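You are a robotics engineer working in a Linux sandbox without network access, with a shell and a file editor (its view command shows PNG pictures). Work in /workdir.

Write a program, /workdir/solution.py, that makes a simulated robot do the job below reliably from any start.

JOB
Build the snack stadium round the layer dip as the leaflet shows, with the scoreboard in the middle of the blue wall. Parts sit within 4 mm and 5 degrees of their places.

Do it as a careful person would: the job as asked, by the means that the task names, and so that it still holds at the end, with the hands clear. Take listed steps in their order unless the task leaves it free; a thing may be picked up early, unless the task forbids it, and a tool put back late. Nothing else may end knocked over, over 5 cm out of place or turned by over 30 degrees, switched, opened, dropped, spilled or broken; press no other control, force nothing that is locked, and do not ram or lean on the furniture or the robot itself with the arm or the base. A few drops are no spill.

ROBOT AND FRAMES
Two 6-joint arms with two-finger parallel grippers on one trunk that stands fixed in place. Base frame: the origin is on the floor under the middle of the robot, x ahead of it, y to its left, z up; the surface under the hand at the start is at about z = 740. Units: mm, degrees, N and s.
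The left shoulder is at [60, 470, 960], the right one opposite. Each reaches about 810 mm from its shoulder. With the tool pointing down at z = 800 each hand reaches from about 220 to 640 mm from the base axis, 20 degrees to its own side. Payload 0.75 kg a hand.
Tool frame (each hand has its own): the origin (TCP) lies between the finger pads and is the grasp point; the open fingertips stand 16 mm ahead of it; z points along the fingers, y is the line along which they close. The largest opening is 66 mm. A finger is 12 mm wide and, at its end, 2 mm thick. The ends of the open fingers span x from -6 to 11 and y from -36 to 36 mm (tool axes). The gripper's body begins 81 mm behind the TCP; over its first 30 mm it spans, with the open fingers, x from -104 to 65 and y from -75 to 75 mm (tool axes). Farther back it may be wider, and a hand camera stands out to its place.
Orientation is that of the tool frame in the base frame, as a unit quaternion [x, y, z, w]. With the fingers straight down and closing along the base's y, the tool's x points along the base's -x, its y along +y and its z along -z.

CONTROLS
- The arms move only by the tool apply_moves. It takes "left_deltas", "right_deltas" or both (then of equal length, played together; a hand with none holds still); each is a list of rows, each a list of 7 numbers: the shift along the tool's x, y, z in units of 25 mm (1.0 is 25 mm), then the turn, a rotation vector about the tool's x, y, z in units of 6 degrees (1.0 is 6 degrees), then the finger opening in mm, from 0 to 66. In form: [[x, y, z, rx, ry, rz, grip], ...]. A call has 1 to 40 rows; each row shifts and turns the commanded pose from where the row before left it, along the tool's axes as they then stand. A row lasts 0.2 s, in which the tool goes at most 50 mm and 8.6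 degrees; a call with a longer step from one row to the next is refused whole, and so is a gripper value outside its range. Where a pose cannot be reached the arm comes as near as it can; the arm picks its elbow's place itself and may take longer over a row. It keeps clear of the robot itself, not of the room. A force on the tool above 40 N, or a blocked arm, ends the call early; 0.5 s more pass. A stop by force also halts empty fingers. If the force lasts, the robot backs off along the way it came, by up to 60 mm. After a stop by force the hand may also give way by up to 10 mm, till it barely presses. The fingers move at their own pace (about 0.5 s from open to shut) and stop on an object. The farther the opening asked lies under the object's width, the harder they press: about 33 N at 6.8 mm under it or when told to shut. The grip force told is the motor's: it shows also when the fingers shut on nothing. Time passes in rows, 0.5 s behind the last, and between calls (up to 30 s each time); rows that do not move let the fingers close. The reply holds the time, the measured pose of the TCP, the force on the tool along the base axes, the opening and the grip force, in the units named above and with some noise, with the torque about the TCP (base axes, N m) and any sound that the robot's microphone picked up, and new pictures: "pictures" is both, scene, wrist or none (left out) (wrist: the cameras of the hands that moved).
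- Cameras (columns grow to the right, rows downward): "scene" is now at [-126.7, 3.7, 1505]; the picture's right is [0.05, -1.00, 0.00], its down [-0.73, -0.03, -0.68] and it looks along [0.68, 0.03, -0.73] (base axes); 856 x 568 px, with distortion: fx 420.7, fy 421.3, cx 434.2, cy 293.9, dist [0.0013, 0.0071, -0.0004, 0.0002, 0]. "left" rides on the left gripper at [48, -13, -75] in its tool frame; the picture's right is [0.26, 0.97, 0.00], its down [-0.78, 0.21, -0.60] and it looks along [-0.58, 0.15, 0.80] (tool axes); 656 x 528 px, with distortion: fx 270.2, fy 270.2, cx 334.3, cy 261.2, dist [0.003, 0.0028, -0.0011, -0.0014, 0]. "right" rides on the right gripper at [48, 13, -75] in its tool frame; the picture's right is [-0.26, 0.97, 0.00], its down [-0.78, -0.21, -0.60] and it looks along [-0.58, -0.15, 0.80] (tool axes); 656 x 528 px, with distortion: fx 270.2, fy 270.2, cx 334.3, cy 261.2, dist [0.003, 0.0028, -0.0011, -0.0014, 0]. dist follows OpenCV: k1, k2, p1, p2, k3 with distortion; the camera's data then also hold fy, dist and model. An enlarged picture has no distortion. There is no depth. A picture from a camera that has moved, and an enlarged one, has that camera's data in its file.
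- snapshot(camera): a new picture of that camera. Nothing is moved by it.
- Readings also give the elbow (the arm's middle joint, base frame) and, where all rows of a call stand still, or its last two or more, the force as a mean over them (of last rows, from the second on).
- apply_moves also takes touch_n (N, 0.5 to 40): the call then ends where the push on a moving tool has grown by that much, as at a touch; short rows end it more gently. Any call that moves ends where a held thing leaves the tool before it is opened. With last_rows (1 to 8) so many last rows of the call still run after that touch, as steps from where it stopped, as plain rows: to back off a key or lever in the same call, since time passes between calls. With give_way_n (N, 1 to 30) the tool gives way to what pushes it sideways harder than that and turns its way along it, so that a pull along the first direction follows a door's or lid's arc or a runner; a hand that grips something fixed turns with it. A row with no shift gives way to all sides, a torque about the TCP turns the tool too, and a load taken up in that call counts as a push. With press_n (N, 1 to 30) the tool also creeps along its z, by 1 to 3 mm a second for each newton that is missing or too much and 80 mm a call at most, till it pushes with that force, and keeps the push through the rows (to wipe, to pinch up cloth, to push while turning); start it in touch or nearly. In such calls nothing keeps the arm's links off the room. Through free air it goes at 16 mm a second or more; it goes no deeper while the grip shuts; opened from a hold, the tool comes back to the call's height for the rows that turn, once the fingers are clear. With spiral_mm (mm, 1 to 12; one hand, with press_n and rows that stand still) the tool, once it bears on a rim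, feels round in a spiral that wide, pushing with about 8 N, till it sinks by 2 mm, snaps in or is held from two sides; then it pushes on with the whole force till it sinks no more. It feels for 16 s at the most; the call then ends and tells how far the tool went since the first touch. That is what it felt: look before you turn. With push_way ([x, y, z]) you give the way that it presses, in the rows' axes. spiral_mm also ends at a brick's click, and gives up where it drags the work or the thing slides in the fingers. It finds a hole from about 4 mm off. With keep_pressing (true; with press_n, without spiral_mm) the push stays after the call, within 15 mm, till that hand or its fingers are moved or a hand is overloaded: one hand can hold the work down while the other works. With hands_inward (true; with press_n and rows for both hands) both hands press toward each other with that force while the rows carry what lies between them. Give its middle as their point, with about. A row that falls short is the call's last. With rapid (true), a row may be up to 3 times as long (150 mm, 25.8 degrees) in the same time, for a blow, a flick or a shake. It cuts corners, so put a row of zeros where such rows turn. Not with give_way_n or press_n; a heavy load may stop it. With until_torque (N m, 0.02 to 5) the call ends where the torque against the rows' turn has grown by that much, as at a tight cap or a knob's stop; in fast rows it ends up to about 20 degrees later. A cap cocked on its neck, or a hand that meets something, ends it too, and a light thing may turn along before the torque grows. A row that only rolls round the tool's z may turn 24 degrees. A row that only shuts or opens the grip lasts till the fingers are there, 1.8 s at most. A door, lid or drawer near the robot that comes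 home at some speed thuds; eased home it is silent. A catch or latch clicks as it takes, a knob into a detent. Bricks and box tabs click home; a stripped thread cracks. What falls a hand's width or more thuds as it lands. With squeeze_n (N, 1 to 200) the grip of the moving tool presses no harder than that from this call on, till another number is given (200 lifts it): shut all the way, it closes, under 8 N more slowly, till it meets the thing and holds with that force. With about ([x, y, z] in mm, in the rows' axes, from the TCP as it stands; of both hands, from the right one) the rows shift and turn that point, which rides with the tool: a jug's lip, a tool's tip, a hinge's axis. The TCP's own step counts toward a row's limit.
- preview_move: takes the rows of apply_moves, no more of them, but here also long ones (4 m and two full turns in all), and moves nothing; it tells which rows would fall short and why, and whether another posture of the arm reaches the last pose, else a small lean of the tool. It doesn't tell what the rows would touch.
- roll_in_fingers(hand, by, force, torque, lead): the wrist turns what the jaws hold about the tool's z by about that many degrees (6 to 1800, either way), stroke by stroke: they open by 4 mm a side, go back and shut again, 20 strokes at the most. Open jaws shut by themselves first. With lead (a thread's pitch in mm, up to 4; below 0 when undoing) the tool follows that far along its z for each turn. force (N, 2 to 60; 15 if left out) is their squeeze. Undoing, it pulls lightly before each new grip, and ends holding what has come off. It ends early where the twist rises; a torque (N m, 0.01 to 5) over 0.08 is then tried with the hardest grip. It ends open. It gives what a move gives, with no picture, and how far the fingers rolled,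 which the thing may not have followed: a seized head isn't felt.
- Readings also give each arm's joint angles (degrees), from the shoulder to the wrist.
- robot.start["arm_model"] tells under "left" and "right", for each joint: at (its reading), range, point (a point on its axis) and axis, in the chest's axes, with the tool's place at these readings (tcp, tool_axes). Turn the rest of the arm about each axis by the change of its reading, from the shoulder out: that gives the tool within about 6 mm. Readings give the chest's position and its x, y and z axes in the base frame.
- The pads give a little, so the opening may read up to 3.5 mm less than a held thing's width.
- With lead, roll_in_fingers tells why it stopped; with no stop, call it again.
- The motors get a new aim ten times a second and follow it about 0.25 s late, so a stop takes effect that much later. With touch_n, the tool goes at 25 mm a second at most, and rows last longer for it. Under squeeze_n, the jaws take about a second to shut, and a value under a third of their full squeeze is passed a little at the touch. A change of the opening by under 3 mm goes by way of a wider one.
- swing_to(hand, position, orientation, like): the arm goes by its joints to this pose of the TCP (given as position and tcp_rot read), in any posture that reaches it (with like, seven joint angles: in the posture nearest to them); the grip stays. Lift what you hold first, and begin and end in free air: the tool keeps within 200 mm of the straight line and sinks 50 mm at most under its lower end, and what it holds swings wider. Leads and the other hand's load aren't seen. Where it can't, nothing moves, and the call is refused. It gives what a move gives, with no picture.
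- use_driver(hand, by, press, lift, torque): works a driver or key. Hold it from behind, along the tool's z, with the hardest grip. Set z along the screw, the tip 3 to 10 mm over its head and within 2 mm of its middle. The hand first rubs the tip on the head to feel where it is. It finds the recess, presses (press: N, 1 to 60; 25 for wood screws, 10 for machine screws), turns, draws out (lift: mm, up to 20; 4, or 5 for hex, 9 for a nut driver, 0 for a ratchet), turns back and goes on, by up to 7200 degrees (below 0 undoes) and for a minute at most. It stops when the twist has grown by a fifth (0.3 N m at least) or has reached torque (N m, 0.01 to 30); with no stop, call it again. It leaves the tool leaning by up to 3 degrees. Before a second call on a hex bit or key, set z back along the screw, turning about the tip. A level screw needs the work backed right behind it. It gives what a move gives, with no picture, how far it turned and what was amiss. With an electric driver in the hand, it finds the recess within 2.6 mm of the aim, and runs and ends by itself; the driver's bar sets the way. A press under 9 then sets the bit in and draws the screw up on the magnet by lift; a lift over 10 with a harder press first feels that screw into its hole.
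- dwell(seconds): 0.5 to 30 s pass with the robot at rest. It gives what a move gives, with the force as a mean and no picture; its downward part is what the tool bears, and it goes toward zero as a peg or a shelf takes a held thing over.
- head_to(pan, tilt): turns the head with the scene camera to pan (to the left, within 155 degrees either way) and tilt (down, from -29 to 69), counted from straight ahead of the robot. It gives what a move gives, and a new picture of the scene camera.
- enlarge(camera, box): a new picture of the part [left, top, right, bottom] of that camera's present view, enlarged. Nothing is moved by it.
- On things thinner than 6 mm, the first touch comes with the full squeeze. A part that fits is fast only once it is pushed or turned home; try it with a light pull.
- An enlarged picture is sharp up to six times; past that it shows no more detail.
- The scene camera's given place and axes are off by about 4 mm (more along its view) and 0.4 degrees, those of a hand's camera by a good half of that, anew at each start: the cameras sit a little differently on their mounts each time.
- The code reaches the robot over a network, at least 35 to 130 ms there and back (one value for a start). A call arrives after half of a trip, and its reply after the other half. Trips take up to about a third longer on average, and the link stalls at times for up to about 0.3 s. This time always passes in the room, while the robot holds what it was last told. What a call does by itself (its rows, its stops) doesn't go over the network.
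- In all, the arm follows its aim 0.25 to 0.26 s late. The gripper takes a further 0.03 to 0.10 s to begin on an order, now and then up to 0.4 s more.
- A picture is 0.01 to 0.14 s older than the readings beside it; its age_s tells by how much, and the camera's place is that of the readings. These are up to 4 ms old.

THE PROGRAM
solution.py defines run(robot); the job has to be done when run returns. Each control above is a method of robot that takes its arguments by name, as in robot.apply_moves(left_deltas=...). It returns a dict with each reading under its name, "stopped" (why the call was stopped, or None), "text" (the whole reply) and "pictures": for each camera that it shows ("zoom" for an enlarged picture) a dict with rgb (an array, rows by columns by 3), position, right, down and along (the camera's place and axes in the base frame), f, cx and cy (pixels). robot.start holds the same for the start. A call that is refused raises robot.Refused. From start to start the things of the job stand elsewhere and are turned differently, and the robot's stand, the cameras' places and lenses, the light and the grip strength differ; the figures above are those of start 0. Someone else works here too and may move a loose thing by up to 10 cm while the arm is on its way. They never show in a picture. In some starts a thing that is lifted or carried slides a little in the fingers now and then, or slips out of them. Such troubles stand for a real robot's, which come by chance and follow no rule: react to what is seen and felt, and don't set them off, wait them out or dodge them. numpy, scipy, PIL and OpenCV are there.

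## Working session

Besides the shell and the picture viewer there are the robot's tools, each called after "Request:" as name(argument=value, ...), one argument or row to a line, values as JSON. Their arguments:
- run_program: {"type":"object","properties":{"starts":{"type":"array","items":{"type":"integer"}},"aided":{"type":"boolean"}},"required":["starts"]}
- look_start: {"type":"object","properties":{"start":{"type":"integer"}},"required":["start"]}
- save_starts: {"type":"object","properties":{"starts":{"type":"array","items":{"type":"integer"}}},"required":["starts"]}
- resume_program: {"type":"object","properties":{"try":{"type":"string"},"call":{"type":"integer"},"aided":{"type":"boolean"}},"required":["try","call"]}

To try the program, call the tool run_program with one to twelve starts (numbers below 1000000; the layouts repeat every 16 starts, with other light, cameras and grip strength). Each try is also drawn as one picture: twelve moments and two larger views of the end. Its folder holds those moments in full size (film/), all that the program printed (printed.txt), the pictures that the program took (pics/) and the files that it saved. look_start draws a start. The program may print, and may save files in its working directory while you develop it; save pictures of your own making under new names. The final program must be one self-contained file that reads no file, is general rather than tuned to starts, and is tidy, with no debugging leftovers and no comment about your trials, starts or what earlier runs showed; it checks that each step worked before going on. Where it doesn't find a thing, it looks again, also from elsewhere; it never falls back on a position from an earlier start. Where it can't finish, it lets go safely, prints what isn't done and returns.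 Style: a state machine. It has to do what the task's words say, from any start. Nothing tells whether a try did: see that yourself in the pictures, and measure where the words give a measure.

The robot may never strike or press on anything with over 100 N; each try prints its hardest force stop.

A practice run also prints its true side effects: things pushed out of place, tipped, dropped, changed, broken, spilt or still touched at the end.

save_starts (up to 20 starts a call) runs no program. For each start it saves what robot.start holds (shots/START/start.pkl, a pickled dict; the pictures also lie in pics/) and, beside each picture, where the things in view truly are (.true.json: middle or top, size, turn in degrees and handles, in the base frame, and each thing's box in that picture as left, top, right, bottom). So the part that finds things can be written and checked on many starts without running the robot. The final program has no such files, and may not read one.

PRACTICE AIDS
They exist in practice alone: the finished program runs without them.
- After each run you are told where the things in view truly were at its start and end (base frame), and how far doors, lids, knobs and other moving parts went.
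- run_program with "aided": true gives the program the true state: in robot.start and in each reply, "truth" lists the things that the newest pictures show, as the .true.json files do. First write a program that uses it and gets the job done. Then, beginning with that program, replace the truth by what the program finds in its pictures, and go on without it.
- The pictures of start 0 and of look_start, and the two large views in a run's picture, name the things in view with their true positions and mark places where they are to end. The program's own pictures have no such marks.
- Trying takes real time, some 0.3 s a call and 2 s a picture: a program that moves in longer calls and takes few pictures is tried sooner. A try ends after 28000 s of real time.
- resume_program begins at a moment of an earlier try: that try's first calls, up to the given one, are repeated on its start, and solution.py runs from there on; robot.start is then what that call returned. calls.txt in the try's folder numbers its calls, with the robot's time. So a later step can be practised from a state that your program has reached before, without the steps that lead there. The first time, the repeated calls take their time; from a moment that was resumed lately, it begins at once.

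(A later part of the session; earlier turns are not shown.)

```bash
cd /workdir; cat src/p0_geometry.py src/p1_shapes.py src/p2_parts.py
```

```text
import copy
import itertools
from dataclasses import dataclass, field

import cv2
import numpy as np
from scipy.optimize import least_squares
from scipy.spatial.transform import Rotation

# ---------------------------------------------------------------------------
# Poses: 4 x 4 matrices, millimetres
# ---------------------------------------------------------------------------

X, Y, Z = np.eye(3)
DEG = np.pi / 180


def unit(v):
    return v / np.maximum(np.linalg.norm(v, axis=-1, keepdims=True), 1e-12)


def rotation(vector):
    return cv2.Rodrigues(np.asarray(vector, float))[0]


def rotation_vector(matrix):
    return Rotation.from_matrix(matrix[:3, :3]).as_rotvec()


def pose(place=(0, 0, 0), turn=None):
    result = np.eye(4)
    result[:3, 3] = place
    if turn is not None:
        result[:3, :3] = turn
    return result


def upright(x=0.0, y=0.0, z=0.0, yaw=0.0):
    return pose((x, y, z), rotation(Z * yaw * DEG))


def inverse(t):
    return pose(-t[:3, :3].T @ t[:3, 3], t[:3, :3].T)


def carry(t, points):
    return np.asarray(points, float) @ t[:3, :3].T + t[:3, 3]


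def nudged(t, twist):
    """Shift a pose and turn it about its own origin, both in its parent's axes."""
    return pose(t[:3, 3] + twist[:3], rotation(twist[3:]) @ t[:3, :3])


def shifted(t, shift):
    return pose(t[:3, 3] + shift, t[:3, :3])


def twist_between(a, b):
    return np.r_[b[:3, 3] - a[:3, 3], rotation_vector(b[:3, :3] @ a[:3, :3].T)]


def gap_between(a, b):
    """Distance in mm and angle in degrees from one pose to another."""
    twist = twist_between(a, b)
    return np.linalg.norm(twist[:3]), np.linalg.norm(twist[3:]) / DEG


def yaw_of(t):
    return np.arctan2(t[1, 0], t[0, 0]) / DEG


def lean_of(t):
    return np.arccos(np.clip(t[2, 2], -1, 1)) / DEG


def wrapped(angle, period=360.0):
    return (angle + period / 2) % period - period / 2


def spread(shift=(0, 0, 0), turn=(0, 0, 0)):
    """Columns that span a pose's uncertainty, from deviations in mm and degrees."""
    sigma = np.r_[np.broadcast_to(shift, 3), np.broadcast_to(turn, 3) * DEG]
    return np.diag(sigma)[:, sigma > 0]


# ---------------------------------------------------------------------------
# Shapes: boxes that hide and collide, and sample points on the edges to be seen
# ---------------------------------------------------------------------------

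def box(x, y, z, at=(0, 0)):
    """A box from its half sizes in x and y and its range in z."""
    return np.array([[at[0] - x, at[1] - y, z[0]], [at[0] + x, at[1] + y, z[1]]], float)


def inside(boxes, points):
    if not len(boxes):
        return np.zeros(len(points), bool)
    points = points[:, None]
    return ((points > boxes[:, 0]) & (points < boxes[:, 1])).all(2).any(1)


def without(block, hole):
    """The boxes that remain of a box when another is cut out of it."""
    if (hole[1] <= block[0]).any() or (hole[0] >= block[1]).any():
        return [block]
    pieces, rest = [], block.copy()
    for axis in (2, 1, 0):
        for side in (0, 1):
            if rest[0, axis] < hole[side, axis] < rest[1, axis]:
                piece = rest.copy()
                piece[1 - side, axis] = rest[side, axis] = hole[side, axis]
                pieces.append(piece)
    return pieces


class Shape:
    """Each edge sample has a point, a direction, the normals of its two faces and a radius."""

    def __init__(self, colour, blocks=(), holes=(), radius=0.0, corner=0.0, step=2.5, keep=None):
        self.step = step
        self.colour = colour
        boxes = list(blocks)
        for hole in holes:
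            boxes = [piece for block in boxes for piece in without(block, hole)]
        self.boxes = self.solid = np.array(boxes).reshape(-1, 2, 3)
        self.point, self.along, self.first, self.second = np.zeros((4, 0, 3))
        self.radius, self.kind, self.paint = np.zeros(0), np.zeros(0, int), np.zeros(0, int)
        for block in [*blocks, *holes]:
            for axis in range(3):
                self._add_box_edges(block, axis, radius, corner, keep)

    def _add_box_edges(self, block, axis, radius, corner, keep):
        one, two = [a for a in range(3) if a != axis]
        radius, trim = (corner, radius) if axis == 2 else (radius, corner)
        for i, j in itertools.product((0, 1), repeat=2):
            ends = block.copy()
            ends[:, one], ends[:, two] = block[i, one], block[j, two]
            ends[:, axis] += (trim, -trim)
            points = self._points_between(*ends)
            signs = list(itertools.product((-1, 1), repeat=2))
            normals = [(s * np.eye(3)[one], t * np.eye(3)[two]) for s, t in signs]
            filled = np.array([inside(self.boxes, points - 0.05 * (a + b)) for a, b in normals])
            for full, (a, b) in zip(filled, normals):
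                chosen = full & (filled.sum(0) == 1)
                if keep is not None:
                    chosen &= keep(points, axis)
                self._append(points[chosen], np.eye(3)[axis], a, b, radius, CORNER, self.colour)

    def _points_between(self, a, b):
        count = max(1, round(np.linalg.norm(b - a) / self.step) - 1)
        return a + (b - a) * np.linspace(0, 1, count + 2)[1:-1, None]

    def _append(self, points, along, first, second, radius, kind, colour):
        ones = np.ones(len(points), int)
        self.point = np.vstack([self.point, points - radius * (first + second)])
        self.along = np.vstack([self.along, np.outer(ones, along)])
        self.first = np.vstack([self.first, np.outer(ones, first)])
        self.second = np.vstack([self.second, np.outer(ones, second)])
        self.radius = np.r_[self.radius, ones * radius]
        self.kind = np.r_[self.kind, ones * kind]
        self.paint = np.r_[self.paint, ones * list(COLOURS).index(colour)]

    def add_edge(self, a, b, first, second, radius=0.0, kind=None, colour=None):
        a, b = np.array(a, float), np.array(b, float)
        self._append(self._points_between(a, b), unit(b - a), first, second, radius,
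                     CORNER if kind is None else kind, colour or self.colour)

    def add_rod(self, a, b, radius, colour=None):
        for start, end in ((a, b), (b, a)):
            self.add_edge(start, end, np.zeros(3), np.zeros(3), radius, ROD, colour)
        ends = np.array([a, b], float)
        margin = radius * 0.7 * (1 - np.abs(unit(ends[1] - ends[0])))
        self.boxes = self.solid = np.vstack([self.boxes, [[ends.min(0) - margin, ends.max(0) + margin]]])

    def add_ring(self, z, radius, at=(0, 0), face=1, inward=False):
        """The rim of a round end that faces up or down, or of a round hole."""
        for angle in np.arange(12) * np.pi / 6:
            out = np.array([np.cos(angle), np.sin(angle), 0])
            self._append((out * radius + (*at, z))[None], np.cross(Z, out), face * Z,
                         -out if inward else out, 0.0, BRINK if inward else CORNER, self.colour)

    def add_outline(self, corners, normal, colour=None, kind=None):
        """The border of a flat patch whose corners run anticlockwise round its normal."""
        corners = np.array(corners, float)
        for a, b in zip(corners, np.roll(corners, -1, 0)):
            self.add_edge(a, b, normal, unit(np.cross(b - a, normal)),
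                          kind=PATCH if kind is None else kind, colour=colour)

    @property
    def bounds(self):
        return np.array([self.solid[:, 0].min(0), self.solid[:, 1].max(0)])

    @property
    def corners(self):
        return np.array(list(itertools.product(*self.bounds.T)))


# Kinds of edges: between two faces, the same where only one face shows, along a round bar, round a flat patch, round a hollow.
CORNER, HORIZON, ROD, PATCH, BRINK = range(5)

# Colours after white balance: log(red / green), log(blue / green), their tolerances,
# and the range of brightness against the table's white.
COLOURS = {
    "bamboo": (0.24, -0.50, 0.10, 0.16, 0.25, 1.6),
    "walnut": (0.31, -0.36, 0.10, 0.14, 0.10, 1.2),
    "red": (1.05, -0.14, 0.35, 0.20, 0.10, 1.3),
    "blue": (-0.35, 0.60, 0.22, 0.26, 0.08, 1.3),
    "white": (0.0, 0.0, 0.08, 0.10, 0.40, 3.0),
    "black": (0.0, 0.0, 0.14, 0.16, 0.0, 0.42),
    "yellow": (0.24, -1.35, 0.14, 0.40, 0.25, 1.8),
    "orange": (0.70, -0.80, 0.22, 0.40, 0.20, 1.6),
    "green": (-0.20, -0.65, 0.12, 0.35, 0.20, 1.8),
    "cream": (0.0, 0.0, 0.14, 0.22, 0.40, 3.0),
}

BASE_TOP = 21.0
FLOOR = 9.0
POST_AT = (163.0, 120.0)
GOAL_AT = 90.0
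SIDE_TRAY_AT = 84.0
END_TRAY_AT = 127.0


def base_shape():
    hollows = [(76, 46, 0, 0)]
    for s in (-1, 1):
        hollows += [(96, 24, 0, s * SIDE_TRAY_AT), (24, 51, s * END_TRAY_AT, 0),
                    (6.6, 6.6, s * GOAL_AT, 0)]
        hollows += [(13.6, 13.6, s * POST_AT[0], t * POST_AT[1]) for t in (-1, 1)]
    shape = Shape("bamboo", [box(185, 142, (0, BASE_TOP))],
                  [box(x, y, (FLOOR, 30), at) for x, y, *at in hollows],
                  step=4.0, keep=lambda points, axis: (np.abs(points[:, :2]) > (184, 141)).any(1)
                  & (points[:, 2] > 1))
    for x, y, u, v in hollows:
        shape.step = 2.0 if x < 20 else 4.0
        shape.add_outline([(u - x, v - y, BASE_TOP), (u - x, v + y, BASE_TOP),
                           (u + x, v + y, BASE_TOP), (u + x, v - y, BASE_TOP)], Z, kind=BRINK)
    return shape


def dish_shape():
    shape = Shape("green", [box(70.4, 40.5, (2, 33.7))], keep=lambda points, axis: False)
    for s in (-1, 1):
        near, far = sorted((s * 54.3, s * 70.1))
        shape.add_outline([(near, -39, 33.8), (far, -39, 33.8), (far, 39, 33.8), (near, 39, 33.8)], Z, "red")
        shape.add_edge((-52, s * 40.5, 33.7), (52, s * 40.5, 33.7), Z, s * Y, kind=HORIZON)
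        for height, way, colour in ((24.6, -1, "green"), (15.9, 1, "cream")):
            shape.add_edge((-66, s * 40.5, height), (66, s * 40.5, height), s * Y, way * Z, kind=PATCH, colour=colour)
            shape.add_edge((s * 70.4, -36, height), (s * 70.4, 36, height), s * X, way * Z, kind=PATCH, colour=colour)
    shape.step = 6.0
    for x in np.arange(-3, 4) * 17.0:
        shape.add_rod((x, -37, 33.8), (x, 37, 33.8), 1.05, colour="cream")
    shape.solid = np.array([box(75, 45, (0, 42)), box(2.5, 20, (42, 60), (72.5, 0)), box(2.5, 20, (42, 60), (-72.5, 0))])
    return shape


def tray_shape(colour, half):
    shape = Shape(colour, [box(half, 23, (0, 40.4))], radius=1.0, corner=4.0)
    for axis, s in itertools.product((X, Y), (-1, 1)):
        inner, along = np.array([half - 1.6, 21.4, 0]), X + Y - axis
        middle, run = s * axis * inner + 40.4 * Z, along * (inner - 3)
        shape.add_edge(middle - run, middle + run, Z, -s * axis, kind=HORIZON)
    return shape


def goal_shape():
    shape = Shape("yellow", [box(6, 6, (0, 28))], step=1.5)
    shape.add_rod((0, 0, 28), (0, 0, 72), 4.0)
    shape.add_rod((0, -26, 75), (0, 26, 75), 3.0)
    for s in (-1, 1):
        shape.add_rod((0, s * 28.2, 77), (0, s * 28.2, 122), 3.0)
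        shape.add_ring(122, 3.0, at=(0, s * 28.2))
    return shape


def post_shape():
    corners = list(itertools.product((-8.45, 8.45), repeat=2))
    shape = Shape("walnut", [box(13, 13, (0, 12)), box(7, 7, (12, 79))] + [box(4.55, 4.55, (12, 81), at) for at in corners],
                  step=1.5, keep=lambda points, axis: (axis == 2) | (points[:, 2] < 80))
    for x, y in corners:
        for axis, s in itertools.product((X, Y), (-1, 1)):
            middle, run = (x, y, 84) + s * 3.3 * axis, 3.3 * (X + Y - axis)
            shape.add_edge(middle - run, middle + run, Z, s * axis, kind=HORIZON)
    shape.add_ring(79, 2.9, inward=True)
    shape.solid = np.array([box(13, 13, (0, 84))])
    return shape


def wall_shape(colour, half):
    return Shape(colour, [box(half, 3, (0, 64.5))])


def board_shape():
    return Shape("black", [box(42, 9, (0, 51))], [box(50, 4, (-1, 14))], step=1.5)


def pennant_shape():
    shape = Shape("walnut", step=1.5)
    shape.add_rod((0, 0, 0), (0, 0, 95), 2.5)
    shape.add_ring(95, 2.5)
    shape.add_ring(0, 2.5, face=-1)
    for z, way in ((68.0, -1), (93.0, 1)):
        root, tip = np.array([3, 0, z]), np.array([45.5, 0, 80.5 + way * 0.5])
        for s in (-1, 1):
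            shape.add_edge(root + s * Y, tip + s * Y, s * Y, way * unit(np.cross(tip - root, Y)), kind=HORIZON, colour="orange")
    shape.solid = np.array([box(2.5, 2.5, (0, 95)), box(22, 1, (68, 93), (24, 0))])
    return shape
```

```bash
cd /workdir; cat src/p3_vision.py
```

```text
# ---------------------------------------------------------------------------
# Vision: fit the poses of known shapes, and of cameras, to the edges in pictures
# ---------------------------------------------------------------------------

class Frame:
    """A pose in its parent, free to move within the spread of its prior."""

    def __init__(self, prior, freedom=None, parent=None):
        self.prior, self.parent = prior, parent
        self.freedom = np.zeros((6, 0)) if freedom is None else freedom
        self.value = np.zeros(self.freedom.shape[1])
        self.covariance = self.freedom @ self.freedom.T

    @property
    def local(self):
        return nudged(self.prior, self.freedom @ self.value)

    @property
    def world(self):
        return self.local if self.parent is None else self.parent.world @ self.local

    @property
    def chain(self):
        return [self] + ([] if self.parent is None else self.parent.chain)


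class Picture:
    def __init__(self, data, white=None):
        self.rgb = np.asarray(data["rgb"])
        self.focal = np.array([data["f"], data.get("fy") or data["f"]], float)
        self.centre = np.array([data["cx"], data["cy"]], float) - PIXEL_CENTRE
        self.lens = np.zeros(5) if data.get("dist") is None else np.asarray(data["dist"], float)
        axes = np.column_stack([data["right"], data["down"], data["along"]])
        self.told = pose(data["position"], Rotation.from_matrix(axes).as_matrix())
        self.size = np.array(self.rgb.shape[1::-1])
        self.white = white_of(self.rgb) if white is None else white
        self.image = self.rgb.astype(np.float32) * (170 / self.white).astype(np.float32)
        self.clear_to = np.full(self.rgb.shape[:2], np.inf, np.float32)
        self.camera, self.arm = Frame(self.told), None

    def project(self, points):
        """Pixels of points that are given in the camera's frame."""
        flat = np.clip(points[..., :2] / np.maximum(points[..., 2:], 1.0), -3, 3)
        k1, k2, p1, p2, k3 = self.lens
        x, y = flat[..., 0], flat[..., 1]
        r = np.minimum(x * x + y * y, 4.0)
        gain = 1 + r * (k1 + r * (k2 + r * k3))
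        bent = np.stack([x * gain + 2 * p1 * x * y + p2 * (r + 2 * x * x),
                         y * gain + 2 * p2 * x * y + p1 * (r + 2 * y * y)], -1)
        return bent * self.focal + self.centre

    def pixels(self, points):
        return self.project(carry(inverse(self.camera.world), points))

    def on_plane(self, pixels, height):
        """Where the rays through pixels meet a level plane."""
        pixels = np.asarray(pixels, float)
        rays = np.concatenate([(pixels - self.centre) / self.focal, np.ones_like(pixels[..., :1])], -1)
        rays[..., :2] -= (self.project(rays * 100) - pixels) / self.focal
        eye = self.camera.world
        rays = rays @ eye[:3, :3].T
        return eye[:3, 3] + rays * (height - eye[2, 3]) / np.minimum(rays[..., 2:], -1e-3)

    def hide(self, pieces, margin):
        """Note how far the view is clear in front of convex pieces, each given by its corners."""
        depth = np.full_like(self.clear_to, np.inf)
        pieces = [carry(inverse(self.camera.world), corners) for corners in pieces]
        for points in sorted(pieces, key=lambda points: -points[:, 2].min()):
            front, back = points[points[:, 2] >= 4, None], points[points[:, 2] < 4]
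            if len(front):
                cuts = front + (back - front) * (4 - front[..., 2:]) / (back - front)[..., 2:]
                points = np.vstack([front[:, 0], cuts.reshape(-1, 3)])
                pixels = np.clip(points[:, :2] / points[:, 2:] * self.focal + self.centre, -3e4, 3e4)
                cv2.fillConvexPoly(depth, cv2.convexHull(np.rint(pixels).astype(np.int32)), points[:, 2].min())
        size = 2 * int(margin) + 1
        self.clear_to = np.minimum(self.clear_to, cv2.erode(depth, np.ones((size, size), np.uint8)))

    def shows(self, pixels, depth, margin=3):
        within = ((pixels >= margin) & (pixels < self.size - 1 - margin)).all(-1)
        index = np.clip(np.rint(pixels).astype(int), 0, self.size - 1)
        return within & (self.clear_to[index[..., 1], index[..., 0]] > depth)

    def sample(self, pixels):
        pixels = pixels.astype(np.float32)
        return cv2.remap(self.image, pixels[..., 0], pixels[..., 1], cv2.INTER_LINEAR,
                         borderMode=cv2.BORDER_REPLICATE)


PIXEL_CENTRE = 0.5
PALETTE = np.array(list(COLOURS.values()))


def white_of(rgb):
    """The colour of the table and the tiles: the commonest light grey of a picture."""
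    pixels = rgb[::4, ::4].reshape(-1, 3).astype(float) + 1
    pixels = pixels[pixels.sum(1) > 0.6 * np.percentile(pixels.sum(1), 90)]
    tint = np.log(pixels[:, ::2] / pixels[:, 1:2])
    centre = np.array([0.04, -0.08])
    for reach in (0.25, 0.12, 0.06):
        near = np.linalg.norm(tint - centre, axis=1) < reach
        if near.sum() < 50:
            break
        centre = np.median(tint[near], 0)
    return np.exp([centre[0], 0, centre[1]]) * np.median(pixels[near if near.any() else ~near, 1])


def likeness(colours, paint):
    """How much balanced colours look like paints (rows of the palette), from 0 to 1."""
    logs = np.log(colours + 8.0)
    red = (logs[..., 0] - logs[..., 1] - paint[..., 0]) / paint[..., 2]
    blue = (logs[..., 2] - logs[..., 1] - paint[..., 1]) / paint[..., 3]
    light = colours.max(-1) / 170
    beyond = np.maximum(paint[..., 4] / np.maximum(light, 1e-3), light / paint[..., 5])
    beyond = np.maximum(beyond - 1, 0) / 0.2
    return np.exp(-0.5 * ((red ** 2 + blue ** 2) / 2 + beyond ** 2))


def blocked(eye, points, solids):
    """Whether the line from the eye to each point passes through one of (boxes, pose)."""
    result = np.zeros(len(points), bool)
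    for boxes, place in solids:
        into = inverse(place)
        origin = carry(into, eye)
        rays = carry(into, points) - origin
        rays = np.where(np.abs(rays) < 1e-9, 1e-9, rays)
        outer = np.array([[boxes[:, 0].min(0), boxes[:, 1].max(0)]])
        near = np.flatnonzero(~result & pierced(origin, rays, outer))
        if len(near):
            result[near] = pierced(origin, rays[near], boxes)
    return result


def pierced(origin, rays, boxes):
    low = (boxes[:, 0] + 0.15 - origin) / rays[:, None]
    high = (boxes[:, 1] - 0.15 - origin) / rays[:, None]
    enter, leave = np.minimum(low, high).max(2), np.maximum(low, high).min(2)
    end = 1 - 1.0 / np.linalg.norm(rays, axis=1)[:, None]
    return ((enter < leave) & (leave > 0) & (enter < end)).any(1)


class Sight:
    """One shape, at the pose of a frame, as one picture should show it."""

    def __init__(self, picture, shape, frame, weight=1.0, most=260):
        self.picture, self.shape, self.frame = picture, shape, frame
        self.weight, self.most = weight, most
        self.count = 0
        self.agreement = 0.0

    def lay_out(self, solids):
        """Pick the samples that are in view, with their pixels and outward normals."""
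        shape, picture, place = self.shape, self.picture, self.frame.world
        camera = picture.camera.world
        towards = unit(carry(inverse(place), camera[:3, 3]) - shape.point)
        facing = np.array([(shape.first * towards).sum(1), (shape.second * towards).sum(1)])
        corner = shape.kind <= HORIZON
        crease = corner & (facing > 0.06).all(0)
        seen = np.where(corner, (facing > 0.06).any(0), (shape.kind == ROD) | (facing[0] > 0.1))
        seen &= ~(crease & ((shape.radius > 1.6) | (shape.kind == HORIZON)))
        out = unit(np.cross(shape.along, towards))
        lead = np.where((corner & ~crease)[:, None], shape.first + shape.second, shape.second)
        out *= np.where((out * lead).sum(1) < 0, -1, 1)[:, None]
        bulge = np.where(crease[:, None], (shape.first + shape.second) * 0.7071, out)
        points = carry(place, shape.point + bulge * shape.radius[:, None])
        local = carry(inverse(camera), points)
        pixels = picture.project(local)
        seen &= (local[:, 2] > 25) & picture.shows(pixels, local[:, 2]) & (np.abs((shape.along * towards).sum(1)) < 0.985)
        index = np.flatnonzero(seen)
        index = index[~blocked(camera[:3, 3], points[index], solids + [(shape.boxes, place)])]
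        if len(index) > self.most:
            index = index[np.linspace(0, len(index) - 1, self.most).astype(int)]
        self.index, self.count = index, len(index)
        self.points, self.pixels, self.crease = points[index], pixels[index], crease[index]
        self.depth = local[index, 2:]
        steps = [(picture.project(local[index] + 0.1 * camera[axis, :3]) - self.pixels) / 0.1
                 for axis in range(3)]
        motion = np.stack(steps, -1)
        tangent = np.einsum("nij,nj->ni", motion, shape.along[index] @ place[:3, :3].T)
        self.reach = np.clip(np.linalg.norm(tangent, axis=1) * 1.2, 1.0, 4.0)
        self.tangent = unit(tangent)
        normal = self.tangent[:, ::-1] * (1, -1)
        outward = np.einsum("nij,nj->ni", motion, out[index] @ place[:3, :3].T)
        self.normal = normal * np.where((normal * outward).sum(1) < 0, -1, 1)[:, None]
        self.gradient = np.einsum("ni,nij->nj", self.normal, motion)

    def jacobian(self, frames):
        """How the samples move along their normals with the free values of the frames."""
        blocks = []
        for frame in frames:
            sign = (frame in self.frame.chain) - (frame in self.picture.camera.chain)
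            axes = np.eye(3) if frame.parent is None else frame.parent.world[:3, :3]
            moment = np.cross(self.points - frame.world[:3, 3], self.gradient)
            blocks.append(sign * np.hstack([self.gradient @ axes, moment @ axes]) @ frame.freedom)
        return np.hstack(blocks) if blocks else np.zeros((self.count, 0))

    def find_edges(self, width, most=4):
        """The likeliest edges along each sample's normal: their offsets and merits."""
        picture = self.picture
        steps = np.arange(-width - 4, width + 5)
        line = self.pixels[:, None] + steps[:, None] * self.normal[:, None]
        aside = (self.tangent * self.reach[:, None])[:, None]
        profile = sum(picture.sample(line + k * aside) for k in np.linspace(-1, 1, 5)) / 5
        slope = np.linalg.norm(profile[:, 2:] - profile[:, :-2], axis=2)
        before, here, after = slope[:, 2:-4], slope[:, 3:-3], slope[:, 4:-2]
        peak = (here > before) & (here >= after)
        offset = steps[4:-4] + 0.5 * (before - after) / np.minimum(before + after - 2 * here, -1e-6)
        inner, outer = profile[:, 2:-6], profile[:, 6:-2]
        contrast = here / (np.maximum(inner.max(2), outer.max(2)) + 40)
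        merit = peak * contrast ** 2 / (contrast ** 2 + 0.05 ** 2) * picture.shows(line[:, 4:-4], self.depth, 1)
        paint = PALETTE[self.shape.paint[self.index]][:, None]
        within, beyond = likeness(inner, paint), likeness(outer, paint)
        brink = (self.shape.kind[self.index] == BRINK)[:, None]
        darker = outer.sum(2) < inner.sum(2)
        merit *= within * np.where(self.crease[:, None], 0.7 * beyond,
                                   np.where(brink, darker, 1 - 0.4 * beyond))
        best = np.argsort(-merit * (1 - 0.2 * np.abs(steps[4:-4]) / width), axis=1)[:, :most]
        return np.take_along_axis(offset, best, 1), np.take_along_axis(merit, best, 1)


def fit(sights, solids=(), search=True, rounds=3):
    """Move the free frames until the sights agree with their pictures.

    Solids are (shape, frame) pairs that may hide an edge."""
    frames = [f for s in sights for f in s.frame.chain + s.picture.camera.chain if len(f.value)]
    frames = list(dict.fromkeys(frames))
    ends = np.cumsum([len(f.value) for f in frames])
    for turn in range(rounds):
        wide = search and turn == 0
        for sight in sights:
            sight.lay_out([(s.boxes, f.world) for s, f in solids if f is not sight.frame])
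        live = [s for s in sights if s.count]
        if not live or not frames:
            break
        jacobian = np.vstack([s.jacobian(frames) for s in live])
        width = np.percentile(np.linalg.norm(jacobian, axis=1), 80) * 3 if wide else 4
        width = int(np.clip(width, 4, 70))
        found = [s.find_edges(width, 6 if width > 12 else 3) for s in live]
        offsets, merits = (np.vstack(part) for part in zip(*found))
        weights = np.concatenate([np.full(s.count, s.weight) for s in live])
        value = np.concatenate([f.value for f in frames])
        offsets = offsets + (jacobian @ value)[:, None]
        if width > 5:
            value = best_guess(jacobian, offsets, merits * weights[:, None], width)
        value, covariance, support = polish(jacobian, offsets, merits, weights, value)
        for frame, end in zip(frames, ends):
            own = slice(end - len(frame.value), end)
            frame.value = value[own]
            frame.covariance = frame.freedom @ covariance[own, own] @ frame.freedom.T
        for sight, share in zip(live, np.split(support, np.cumsum([s.count for s in live])[:-1])):
            sight.support, sight.agreement = share, share.mean()


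def best_guess(jacobian, offsets, merits, width, count=160):
    """Let guesses from all over the prior slide onto edges, and return the best."""
    every = max(1, len(jacobian) // 220)
    jacobian, offsets, merits = (a[::every].astype(np.float32) for a in (jacobian, offsets, merits))
    size = jacobian.shape[1]
    guesses = np.random.default_rng(0).normal(size=(count, size)).astype(np.float32) * 1.2
    guesses[:count // 4] *= 0.4
    guesses[0] = 0
    outer = (jacobian[:, :, None] * jacobian[:, None]).reshape(len(jacobian), -1)
    for stage, sigma in enumerate(np.geomspace(max(width / 6, 2.0), 1.2, 9).tolist()):
        miss = offsets - (guesses @ jacobian.T)[..., None]
        share = merits * np.exp(-0.5 * (miss / sigma) ** 2)
        score = share.max(2).sum(1) - 0.5 * (guesses ** 2).sum(1)
        if stage in (4, 6):
            kept = np.argsort(-score)[:len(guesses) // 2]
            guesses, miss, share, score = guesses[kept], miss[kept], share[kept], score[kept]
        share /= (share.sum(2, keepdims=True) + 0.15) * sigma ** 2 * 4
        normal = (share.sum(2) @ outer).reshape(-1, size, size) + np.eye(size, dtype=np.float32)
        pull = (share * miss).sum(2) @ jacobian - guesses
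        guesses = guesses + np.linalg.solve(normal, pull[..., None])[..., 0]
    return guesses[np.argmax(score)].astype(float)


def polish(jacobian, offsets, merits, weights, value):
    """Robust least squares on the nearest edges: values, their covariance, each sample's support."""
    for sigma in (1.8, 1.4, 1.1, 0.9, 0.8, 0.7):
        miss = offsets - (jacobian @ value)[:, None]
        share = merits * np.exp(-0.5 * (miss / sigma) ** 2)
        share *= weights[:, None] / (share.sum(1, keepdims=True) + 0.15)
        normal = (jacobian.T * share.sum(1)) @ jacobian + np.eye(len(value))
        value = value + np.linalg.solve(normal, (share * miss).sum(1) @ jacobian - value)
    support = (np.minimum(merits * 4, 1) * np.exp(-0.5 * (miss / 1.2) ** 2)).max(1)
    return value, np.linalg.inv(normal), support
```

```bash
cd /workdir; cat src/p4_kinematics.py src/p4b_gripper.py src/p5_arm.py src/p6_world.py
```

```text
# ---------------------------------------------------------------------------
# The arms' kinematics
# ---------------------------------------------------------------------------

TOOL_AXES = np.array([[0.0, 0, 1], [0, 1, 0], [-1, 0, 0]])
JOINTS = [0, 1, 3, 4, 5, 6]


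def turn_about(axis, angle):
    """Rotations about x, y or z for an angle or an array of angles."""
    one, two = (axis + 1) % 3, (axis + 2) % 3
    result = np.zeros(np.shape(angle) + (3, 3))
    result[..., axis, axis] = 1
    result[..., one, one] = result[..., two, two] = np.cos(angle)
    result[..., two, one] = np.sin(angle)
    result[..., one, two] = -np.sin(angle)
    return result


class Linkage:
    """Waist, shoulder, elbow, forearm roll, wrist pitch and twist, in radians."""

    def __init__(self, start, hand):
        model = start["arm_model"][hand]
        chest = pose(start["chest position"], np.array(start["chest axes"]).T)
        points = carry(chest, model["point"])
        self.shoulder, elbow, wrist = points[1], points[3], points[5]
        self.home = chest @ pose(model["tcp"], Rotation.from_matrix(np.array(model["tool_axes"]).T).as_matrix())
        self.upper = np.linalg.norm(elbow - self.shoulder)
        self.fore = np.linalg.norm(wrist - elbow)
        self.hand = np.linalg.norm(self.home[:3, 3] - wrist)
        side = np.sign(model["axis"][0][2])
        self.sign = np.array([side, 1, 1, side, 1, side])
        self.kink = np.arcsin((elbow - self.shoulder)[2] / self.upper) + model["at"][1] * DEG
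        self.limits = np.sort(np.array(model["range"])[JOINTS] * self.sign[:, None]) * DEG

    def angles(self, reading):
        return np.array(reading)[JOINTS] * self.sign * DEG

    def links(self, q):
        """The tool's pose, and a point on each joint's axis with that axis."""
        waist = turn_about(2, q[0])
        upper = waist @ turn_about(1, q[1] - self.kink)
        fore = waist @ turn_about(1, q[1] + q[2] - np.pi / 2)
        rolled = fore @ turn_about(0, q[3])
        pitched = rolled @ turn_about(1, q[4])
        elbow = self.shoulder + self.upper * upper[:, 0]
        wrist = elbow + self.fore * fore[:, 0]
        tool = pose(wrist + self.hand * pitched[:, 0], pitched @ turn_about(0, q[5]) @ TOOL_AXES)
        points = np.array([self.shoulder, self.shoulder, elbow, wrist, wrist, wrist])
        return tool, points, np.array([Z, waist[:, 1], waist[:, 1], fore[:, 0], rolled[:, 1], pitched[:, 0]])

    def forward(self, q):
        return self.links(q)[0]

    def jacobian(self, q, at=None):
        tool, points, axes = self.links(q)
        return np.vstack([np.cross(axes, (tool[:3, 3] if at is None else at) - points).T, axes.T])

    def solve(self, tool):
        """Joint angles for a pose or an array of poses; NaN where the arm is too short."""
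        reach = tool[..., :3, 3] - self.hand * tool[..., :3, 2] - self.shoulder
        out, up = np.hypot(reach[..., 0], reach[..., 1]), reach[..., 2]
        span = np.hypot(out, up)
        cosine = (self.upper ** 2 + span ** 2 - self.fore ** 2) / (2 * self.upper * span)
        rise = np.arctan2(up, out) + np.arccos(np.where(np.abs(cosine) < 1, cosine, np.nan))
        dip = np.arctan2(self.upper * np.sin(rise) - up, out - self.upper * np.cos(rise))
        waist = np.arctan2(reach[..., 1], reach[..., 0])
        fore = turn_about(2, waist) @ turn_about(1, dip)
        rest = np.swapaxes(fore, -1, -2) @ tool[..., :3, :3] @ TOOL_AXES.T
        return np.stack([waist, self.kink - rise, dip + np.pi / 2 - self.kink + rise,
                         np.arctan2(rest[..., 1, 0], -rest[..., 2, 0]),
                         np.arccos(np.clip(rest[..., 0, 0], -1, 1)),
                         np.arctan2(rest[..., 0, 1], rest[..., 0, 2])], -1)

    def read(self, reply, hand):
        """The joint angles that best agree with all of a reply's rounded readings."""
        told = self.angles(reply[hand + "_joint angles"])
        tool = pose(reply[hand + "_position"], Rotation.from_quat(reply[hand + "_tcp_rot"]).as_matrix())
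        weight = np.r_[np.full(3, 1 / 0.1), np.full(3, 1 / (0.05 * DEG))]
        rows = np.vstack([self.jacobian(told) * weight[:, None], np.eye(6) / (0.04 * DEG)])
        miss = np.r_[twist_between(self.forward(told), tool) * weight, np.zeros(6)]
        return told + np.linalg.lstsq(rows, miss, rcond=None)[0]


def tool_turn(heading, tilt=0.0):
    """Fingers down, closing across the heading, and swung towards the heading by the tilt."""
    return turn_about(2, np.multiply(heading, DEG)) @ turn_about(1, np.multiply(tilt, -DEG)) @ np.diag([-1.0, 1, -1])


def row_between(a, b, grip):
    step = inverse(a) @ b
    return [*(step[:3, 3] / 25).tolist(), *(rotation_vector(step) / DEG / 6).tolist(), float(grip)]


# ---------------------------------------------------------------------------
# The gripper's outline, in the tool's frame
# ---------------------------------------------------------------------------

# Sections through a finger: z, its range in x, and its range in y outside the pad.
FINGER = np.array([[16.5, -3, 7, 0, 2.5], [-10, -11, 13.5, 0.5, 12], [-40, -20, 21, 2.5, 24],
                   [-50, -25, 28, 3, 28], [-57, -27, 29, 3.5, 30], [-65, -24, 23, 4, 33],
                   [-80, -23, 21, 4, 40]])


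def corners_of(block):
    return np.array(list(itertools.product(*np.transpose(block))), float)


def finger_pieces(width):
    """Convex pieces of both fingers, each as the eight corners of a warped box."""
    return [np.array([(x, side * (width / 2 + y), z) for z, *spans in pair for x in spans[:2] for y in spans[2:]])
            for side in (-1, 1) for pair in zip(FINGER, FINGER[1:])]


def body_pieces(side):
    """The rail, the neck, the bulky mount and the hand camera."""
    blocks = ([(-37, -77, -103), (29, 77, -74)], [(-38, -28, -215), (24, 28, -103)],
              [(-113, -25, -143), (-38, 25, -95)], [(29, -side * 1, -94), (63, -side * 26, -71)])
    return [corners_of(block) for block in blocks]


def skin_of(piece, step):
    """Points on the faces of a warped box."""
    cube = piece.reshape(2, 2, 2, 3)
    ends = []
    for axis in range(3):
        share = np.linspace(0, 1, int(np.linalg.norm(np.diff(cube, axis=axis), axis=-1).max() / step) + 2)
        ends.append(np.column_stack([1 - share, share]))
    points = np.einsum("ai,bj,ck,ijkl->abcl", *ends, cube)
    outer = np.ones(points.shape[:3], bool)
    outer[1:-1, 1:-1, 1:-1] = False
    return points[outer]

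# ---------------------------------------------------------------------------
# An arm: its calibration, its friction and its moves
# ---------------------------------------------------------------------------

# Expected sizes of the joints' offsets, their sag for each N m, the camera's slip on its mount,
# the shift and tilt of the arm's stand, and the errors in the two long links.
ERROR_SIZES = np.r_[np.array([1, 1, 1.5, 2, 2, 3]) * DEG, np.array([0, 0.1, 0.2, 0.4, 0.4, 0]) * DEG,
                    np.full(3, 1.5), np.full(3, 0.25 * DEG), np.full(3, 4.0), np.array([0.6, 0.6, 0]) * DEG,
                    np.full(2, 1.5)]
ROW_LIMIT = (49.0, 8.4)
FINEST_STEP = np.array([0.015, 0.015, 0.02, 0.04, 0.04, 0.08]) * DEG


class Arm:
    def __init__(self, robot, hand):
        self.robot, self.hand = robot, hand
        self.side = 1 if hand == "left" else -1
        self.linkage = Linkage(robot.start, hand)
        first = Picture(robot.start["pictures"][hand])
        self.white = first.white
        self.mount = inverse(self.linkage.home) @ first.told
        self.assume(np.zeros(len(ERROR_SIZES)))
        self.grip = 66.0
        self.load = 0.0
        self.note(robot.start)
        self.aim = self.q.copy()
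        self.learned = np.zeros((2, 6))

    def note(self, reply):
        self.reply = reply
        self.q = self.linkage.read(reply, self.hand)
        self.width = reply[self.hand + "_gripper_width"]

    def torques(self, q):
        """The pull of gravity on each joint, in N m."""
        tool, points, axes = self.linkage.links(q)
        masses = ((0.4 * points[1] + 0.6 * points[2], 0.8, 2), (0.5 * (points[2] + points[3]), 0.85, 3),
                  (points[3] + 80 * tool[:3, 2], 0.85, 6), (tool[:3, 3], self.load, 6))
        result = np.zeros(6)
        for place, mass, count in masses:
            lever = place - points[:count]
            result[:count] += (lever[:, 0] * axes[:count, 1] - lever[:, 1] * axes[:count, 0]) * mass * 9.81e-3
        return result

    def assume(self, errors):
        self.errors = errors
        self.eye = nudged(self.mount, errors[12:18])
        shoulder = pose(self.linkage.shoulder)
        self.stand = nudged(shoulder, errors[18:24]) @ inverse(shoulder)
        self.model = copy.copy(self.linkage)
        self.model.upper += errors[24]
        self.model.fore += errors[25]

    def bend(self, q):
        return self.errors[:6] + self.errors[6:12] * self.torques(q)

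    def pose_at(self, q):
        """Where the tool truly is when the motors read q."""
        return self.stand @ self.model.forward(q + self.bend(q))

    def angles_for(self, tool):
        q = self.model.solve(inverse(self.stand) @ tool)
        return q - self.bend(q - self.errors[:6])

    @property
    def world(self):
        return self.pose_at(self.q)

    def pieces(self, q=None):
        """Convex pieces of the fingers, the hand and the two long links, in the world."""
        q = self.q if q is None else q
        tool, joints, axes = self.model.links(q + self.bend(q))
        pieces = [carry(tool, piece) for piece in finger_pieces(self.width) + body_pieces(self.side)]
        for a, b, half in ((joints[3], joints[2], 34), (joints[2], joints[1], 70)):
            along = unit(b - a)
            frame = pose(a, np.column_stack([np.cross(axes[1], along), axes[1], along]))
            pieces.append(carry(frame, corners_of(box(half, 45, (-25, np.linalg.norm(b - a) + 30)))))
        return [carry(self.stand, piece) for piece in pieces]

    def calibrate(self, views):
        """Fit the arm's errors to views: (angles, the camera's pose as seen, its covariance)."""
        slack = np.diag(np.r_[np.full(3, 0.15), np.full(3, 0.04 * DEG)] ** 2)
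        weights = [np.linalg.inv(np.linalg.cholesky(0.1 * covariance + slack)) for _, _, covariance in views]

        def misses(values):
            self.assume(values * ERROR_SIZES)
            return np.concatenate([weight @ twist_between(self.pose_at(q) @ self.eye, camera)
                                   for (q, camera, _), weight in zip(views, weights)] + [values])

        values = least_squares(misses, np.zeros(len(ERROR_SIZES)), max_nfev=8).x
        return np.linalg.norm(misses(values)[:6 * len(views)].reshape(-1, 6), axis=1)

    def band(self, q):
        """How far the aim must lie below and above each joint for it to move."""
        pull = self.torques(q)
        half = np.array([0.14, 0.12 + 0.10 * abs(pull[1]), 0.40, 0.2, 0.2, 0.16])
        middle = -pull * np.array([0, 0.04, 0.04, 0.1, 0.1, 0])
        return np.array([middle - half, middle + half]) * DEG + self.learned

    def sync(self, q):
        """Swing to these angles, which also makes the robot's aim known."""
        tool = self.linkage.forward(q)
        like = np.insert(q * self.linkage.sign / DEG, 2, 0.0)
        self.note(self.robot.swing_to(hand=self.hand, position=tool[:3, 3].tolist(), like=like.tolist(),
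                                      orientation=Rotation.from_matrix(tool[:3, :3]).as_quat().tolist()))
        self.aim = q.copy()

    def rows(self, aims):
        rows, last = [], self.aim
        for aim in aims:
            count = 1
            while True:
                tools = [self.linkage.forward(q) for q in np.linspace(last, aim, count + 1)]
                if all((np.array(gap_between(a, b)) < ROW_LIMIT).all() for a, b in zip(tools, tools[1:])):
                    break
                count += 1
            rows += [row_between(a, b, self.grip) for a, b in zip(tools, tools[1:])]
            last = aim
        return rows

    def send(self, aims, pictures=None, **options):
        """Play aims for the joints; returns why the robot stopped early, if it did."""
        rows = self.rows(aims)
        while rows:
            part, rows = rows[:40], rows[40:]
            self.note(self.robot.apply_moves(**{self.hand + "_deltas": part}, **options,
                                             pictures=pictures if pictures and not rows else "none"))
            stopped = self.reply["stopped"]
            if stopped:
                print(f"{self.hand} arm stopped: {stopped}")
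                self.sync(self.q + self.band(self.q).mean(0))
                return stopped
        self.aim = aims[-1].copy()
        return None

    def follow(self, path, learn=True, **options):
        """Go through joint angles, with the aim leading each joint by its friction."""
        start, aims = self.q, []
        last, lead, way = self.q, self.aim - self.q, np.zeros(6)
        for q in path:
            low, high = self.band(q)
            moving = np.abs(q - last) > FINEST_STEP
            way, last = np.where(moving, np.sign(q - last), way), np.where(moving, q, last)
            lead = np.where(way > 0, high, np.where(way < 0, low, lead))
            aims.append(last + lead)
        stopped = self.send(aims, **options)
        if learn and not stopped:
            stuck = (self.q - start) * way < FINEST_STEP / 2
            short = np.clip(last - self.q + stuck * way * FINEST_STEP, -0.5 * DEG, 0.5 * DEG)
            self.learned += np.array([way < 0, way > 0]) * short
        return stopped

    def paced(self, corners, speed=1.0):
        """Rows along a line through joint angles that start and end gently."""
        corners = np.array([self.q, *corners])
        fine = np.concatenate([np.linspace(a, b, 8, endpoint=False) for a, b in zip(corners, corners[1:])]
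                              + [corners[-1:]])
        tools = [self.linkage.forward(q) for q in fine]
        steps = [(np.array(gap_between(a, b)) / ROW_LIMIT).max() / 0.85 for a, b in zip(tools, tools[1:])]
        run = np.r_[0, np.cumsum(steps)] + 1e-9 * np.arange(len(fine))
        marks = [run[-1]]
        while marks[-1] > 0:
            marks.append(marks[-1] - min(speed, 0.03 + 1.2 * (run[-1] - marks[-1]), 0.25 + 0.5 * marks[-1]))
        return np.column_stack([np.interp(marks[-2::-1] + marks[:1], run, joint) for joint in fine.T])

    def swing(self, corners, speed=1.0, **options):
        return self.follow(self.paced(corners, speed), **options)

    def line(self, tool, speed=0.3, **options):
        """Go straight to a pose."""
        start = self.world
        twist = twist_between(start, tool)
        count = int(np.linalg.norm(twist[:3]) / 15) + 1
        return self.swing([self.angles_for(nudged(start, twist * k / count)) for k in range(1, count + 1)],
                          speed, **options)

    def settle(self, tool, tip=(0, 0, 0), tolerance=0.4, tries=5):
        """Correct in free air till a point of the tool is in its place."""
        goal = self.angles_for(tool)
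        for _ in range(tries):
            miss = np.linalg.norm(carry(self.world, tip) - carry(tool, tip))
            if miss < tolerance and gap_between(self.world, tool)[1] < tolerance:
                return True
            self.swing([goal], 0.2)
        return False


# ---------------------------------------------------------------------------
# What is believed about the things on the table, and how looks correct it
# ---------------------------------------------------------------------------

TABLE = 740.0
HAND_DOUBT = spread(0.8, 0.15)


class Part:
    """A thing with its pose on the table, on another part or in a hand."""

    def __init__(self, name, shape, place=None, on=None):
        self.name, self.shape, self.place, self.on = name, shape, place, on

    @property
    def world(self):
        return self.place if self.on is None else self.on.world @ self.place

    def move_to(self, on):
        world, self.on = self.world, on
        self.place = world if on is None else inverse(on.world) @ world

    @property
    def corners(self):
        return carry(self.world, self.shape.corners)


class World:
    def __init__(self, robot):
        self.robot = robot
        self.arms = [Arm(robot, "left"), Arm(robot, "right")]
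        self.parts = []
        self.overview = Picture(robot.start["pictures"]["scene"])

    def scene_picture(self, points=None, margin=14):
        """The scene camera's picture, enlarged round some points if they are given."""
        if points is None:
            data = self.robot.snapshot(camera="scene")["pictures"]["scene"]
        else:
            size, pixels = self.overview.size, self.overview.pixels(points)
            half = size * np.clip((np.ptp(pixels, axis=0) / 2 + margin) / size, 1 / 12, 0.5).max()
            middle = np.clip((pixels.min(0) + pixels.max(0)) / 2, half, size - half)
            frame = np.rint(np.r_[middle - half, middle + half]).astype(int).tolist()
            data = self.robot.enlarge(camera="scene", box=frame)["pictures"]["zoom"]
        picture = Picture(data, self.overview.white)
        picture.camera = Frame(self.overview.camera.world)
        picture.hide([piece for arm in self.arms for piece in arm.pieces()], picture.focal[0] / 500)
        return picture

    def hand_picture(self, arm):
        arm.send([arm.aim], pictures="wrist")
        picture = Picture(arm.reply["pictures"][arm.hand], arm.white)
        picture.camera, picture.arm = Frame(arm.world @ arm.eye), arm
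        picture.hide(arm.pieces()[:len(finger_pieces(0))], 3)
        picture.hide([piece for other in self.arms if other is not arm for piece in other.pieces()], 5)
        return picture

    def look(self, pictures, doubts, anchors=(), rounds=3):
        """Correct the parts and hands that are in doubt; the anchors are trusted.

        Returns the share of each part's edges that the pictures bear out, and their number."""
        frames = {None: None}

        def frame_of(thing):
            if thing not in frames:
                place, on = (thing.world, None) if thing in self.arms else (thing.place, thing.on)
                frames[thing] = Frame(place, doubts.get(thing), frame_of(on))
            return frames[thing]

        for picture in pictures:
            if picture.arm is not None:
                picture.camera = Frame(picture.arm.eye, None, frame_of(picture.arm))
        shown = [part for part in dict.fromkeys([*doubts, *anchors]) if part not in self.arms]
        sights = [Sight(picture, part.shape, frame_of(part)) for part in shown for picture in pictures]
        fit(sights, [(part.shape, frame_of(part)) for part in self.parts if part.place is not None], rounds=rounds)
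        for thing in doubts:
            if thing in self.arms:
                thing.stand = frame_of(thing).world @ inverse(thing.world) @ thing.stand
            else:
                thing.place, thing.covariance = frame_of(thing).local, frame_of(thing).covariance
        self.sights = sights
        result = {}
        for part in shown:
            own = [s for s in sights if s.frame is frames[part]]
            count = sum(s.count for s in own)
            result[part] = (sum(s.agreement * s.count for s in own) / max(count, 1), count)
        return result
```

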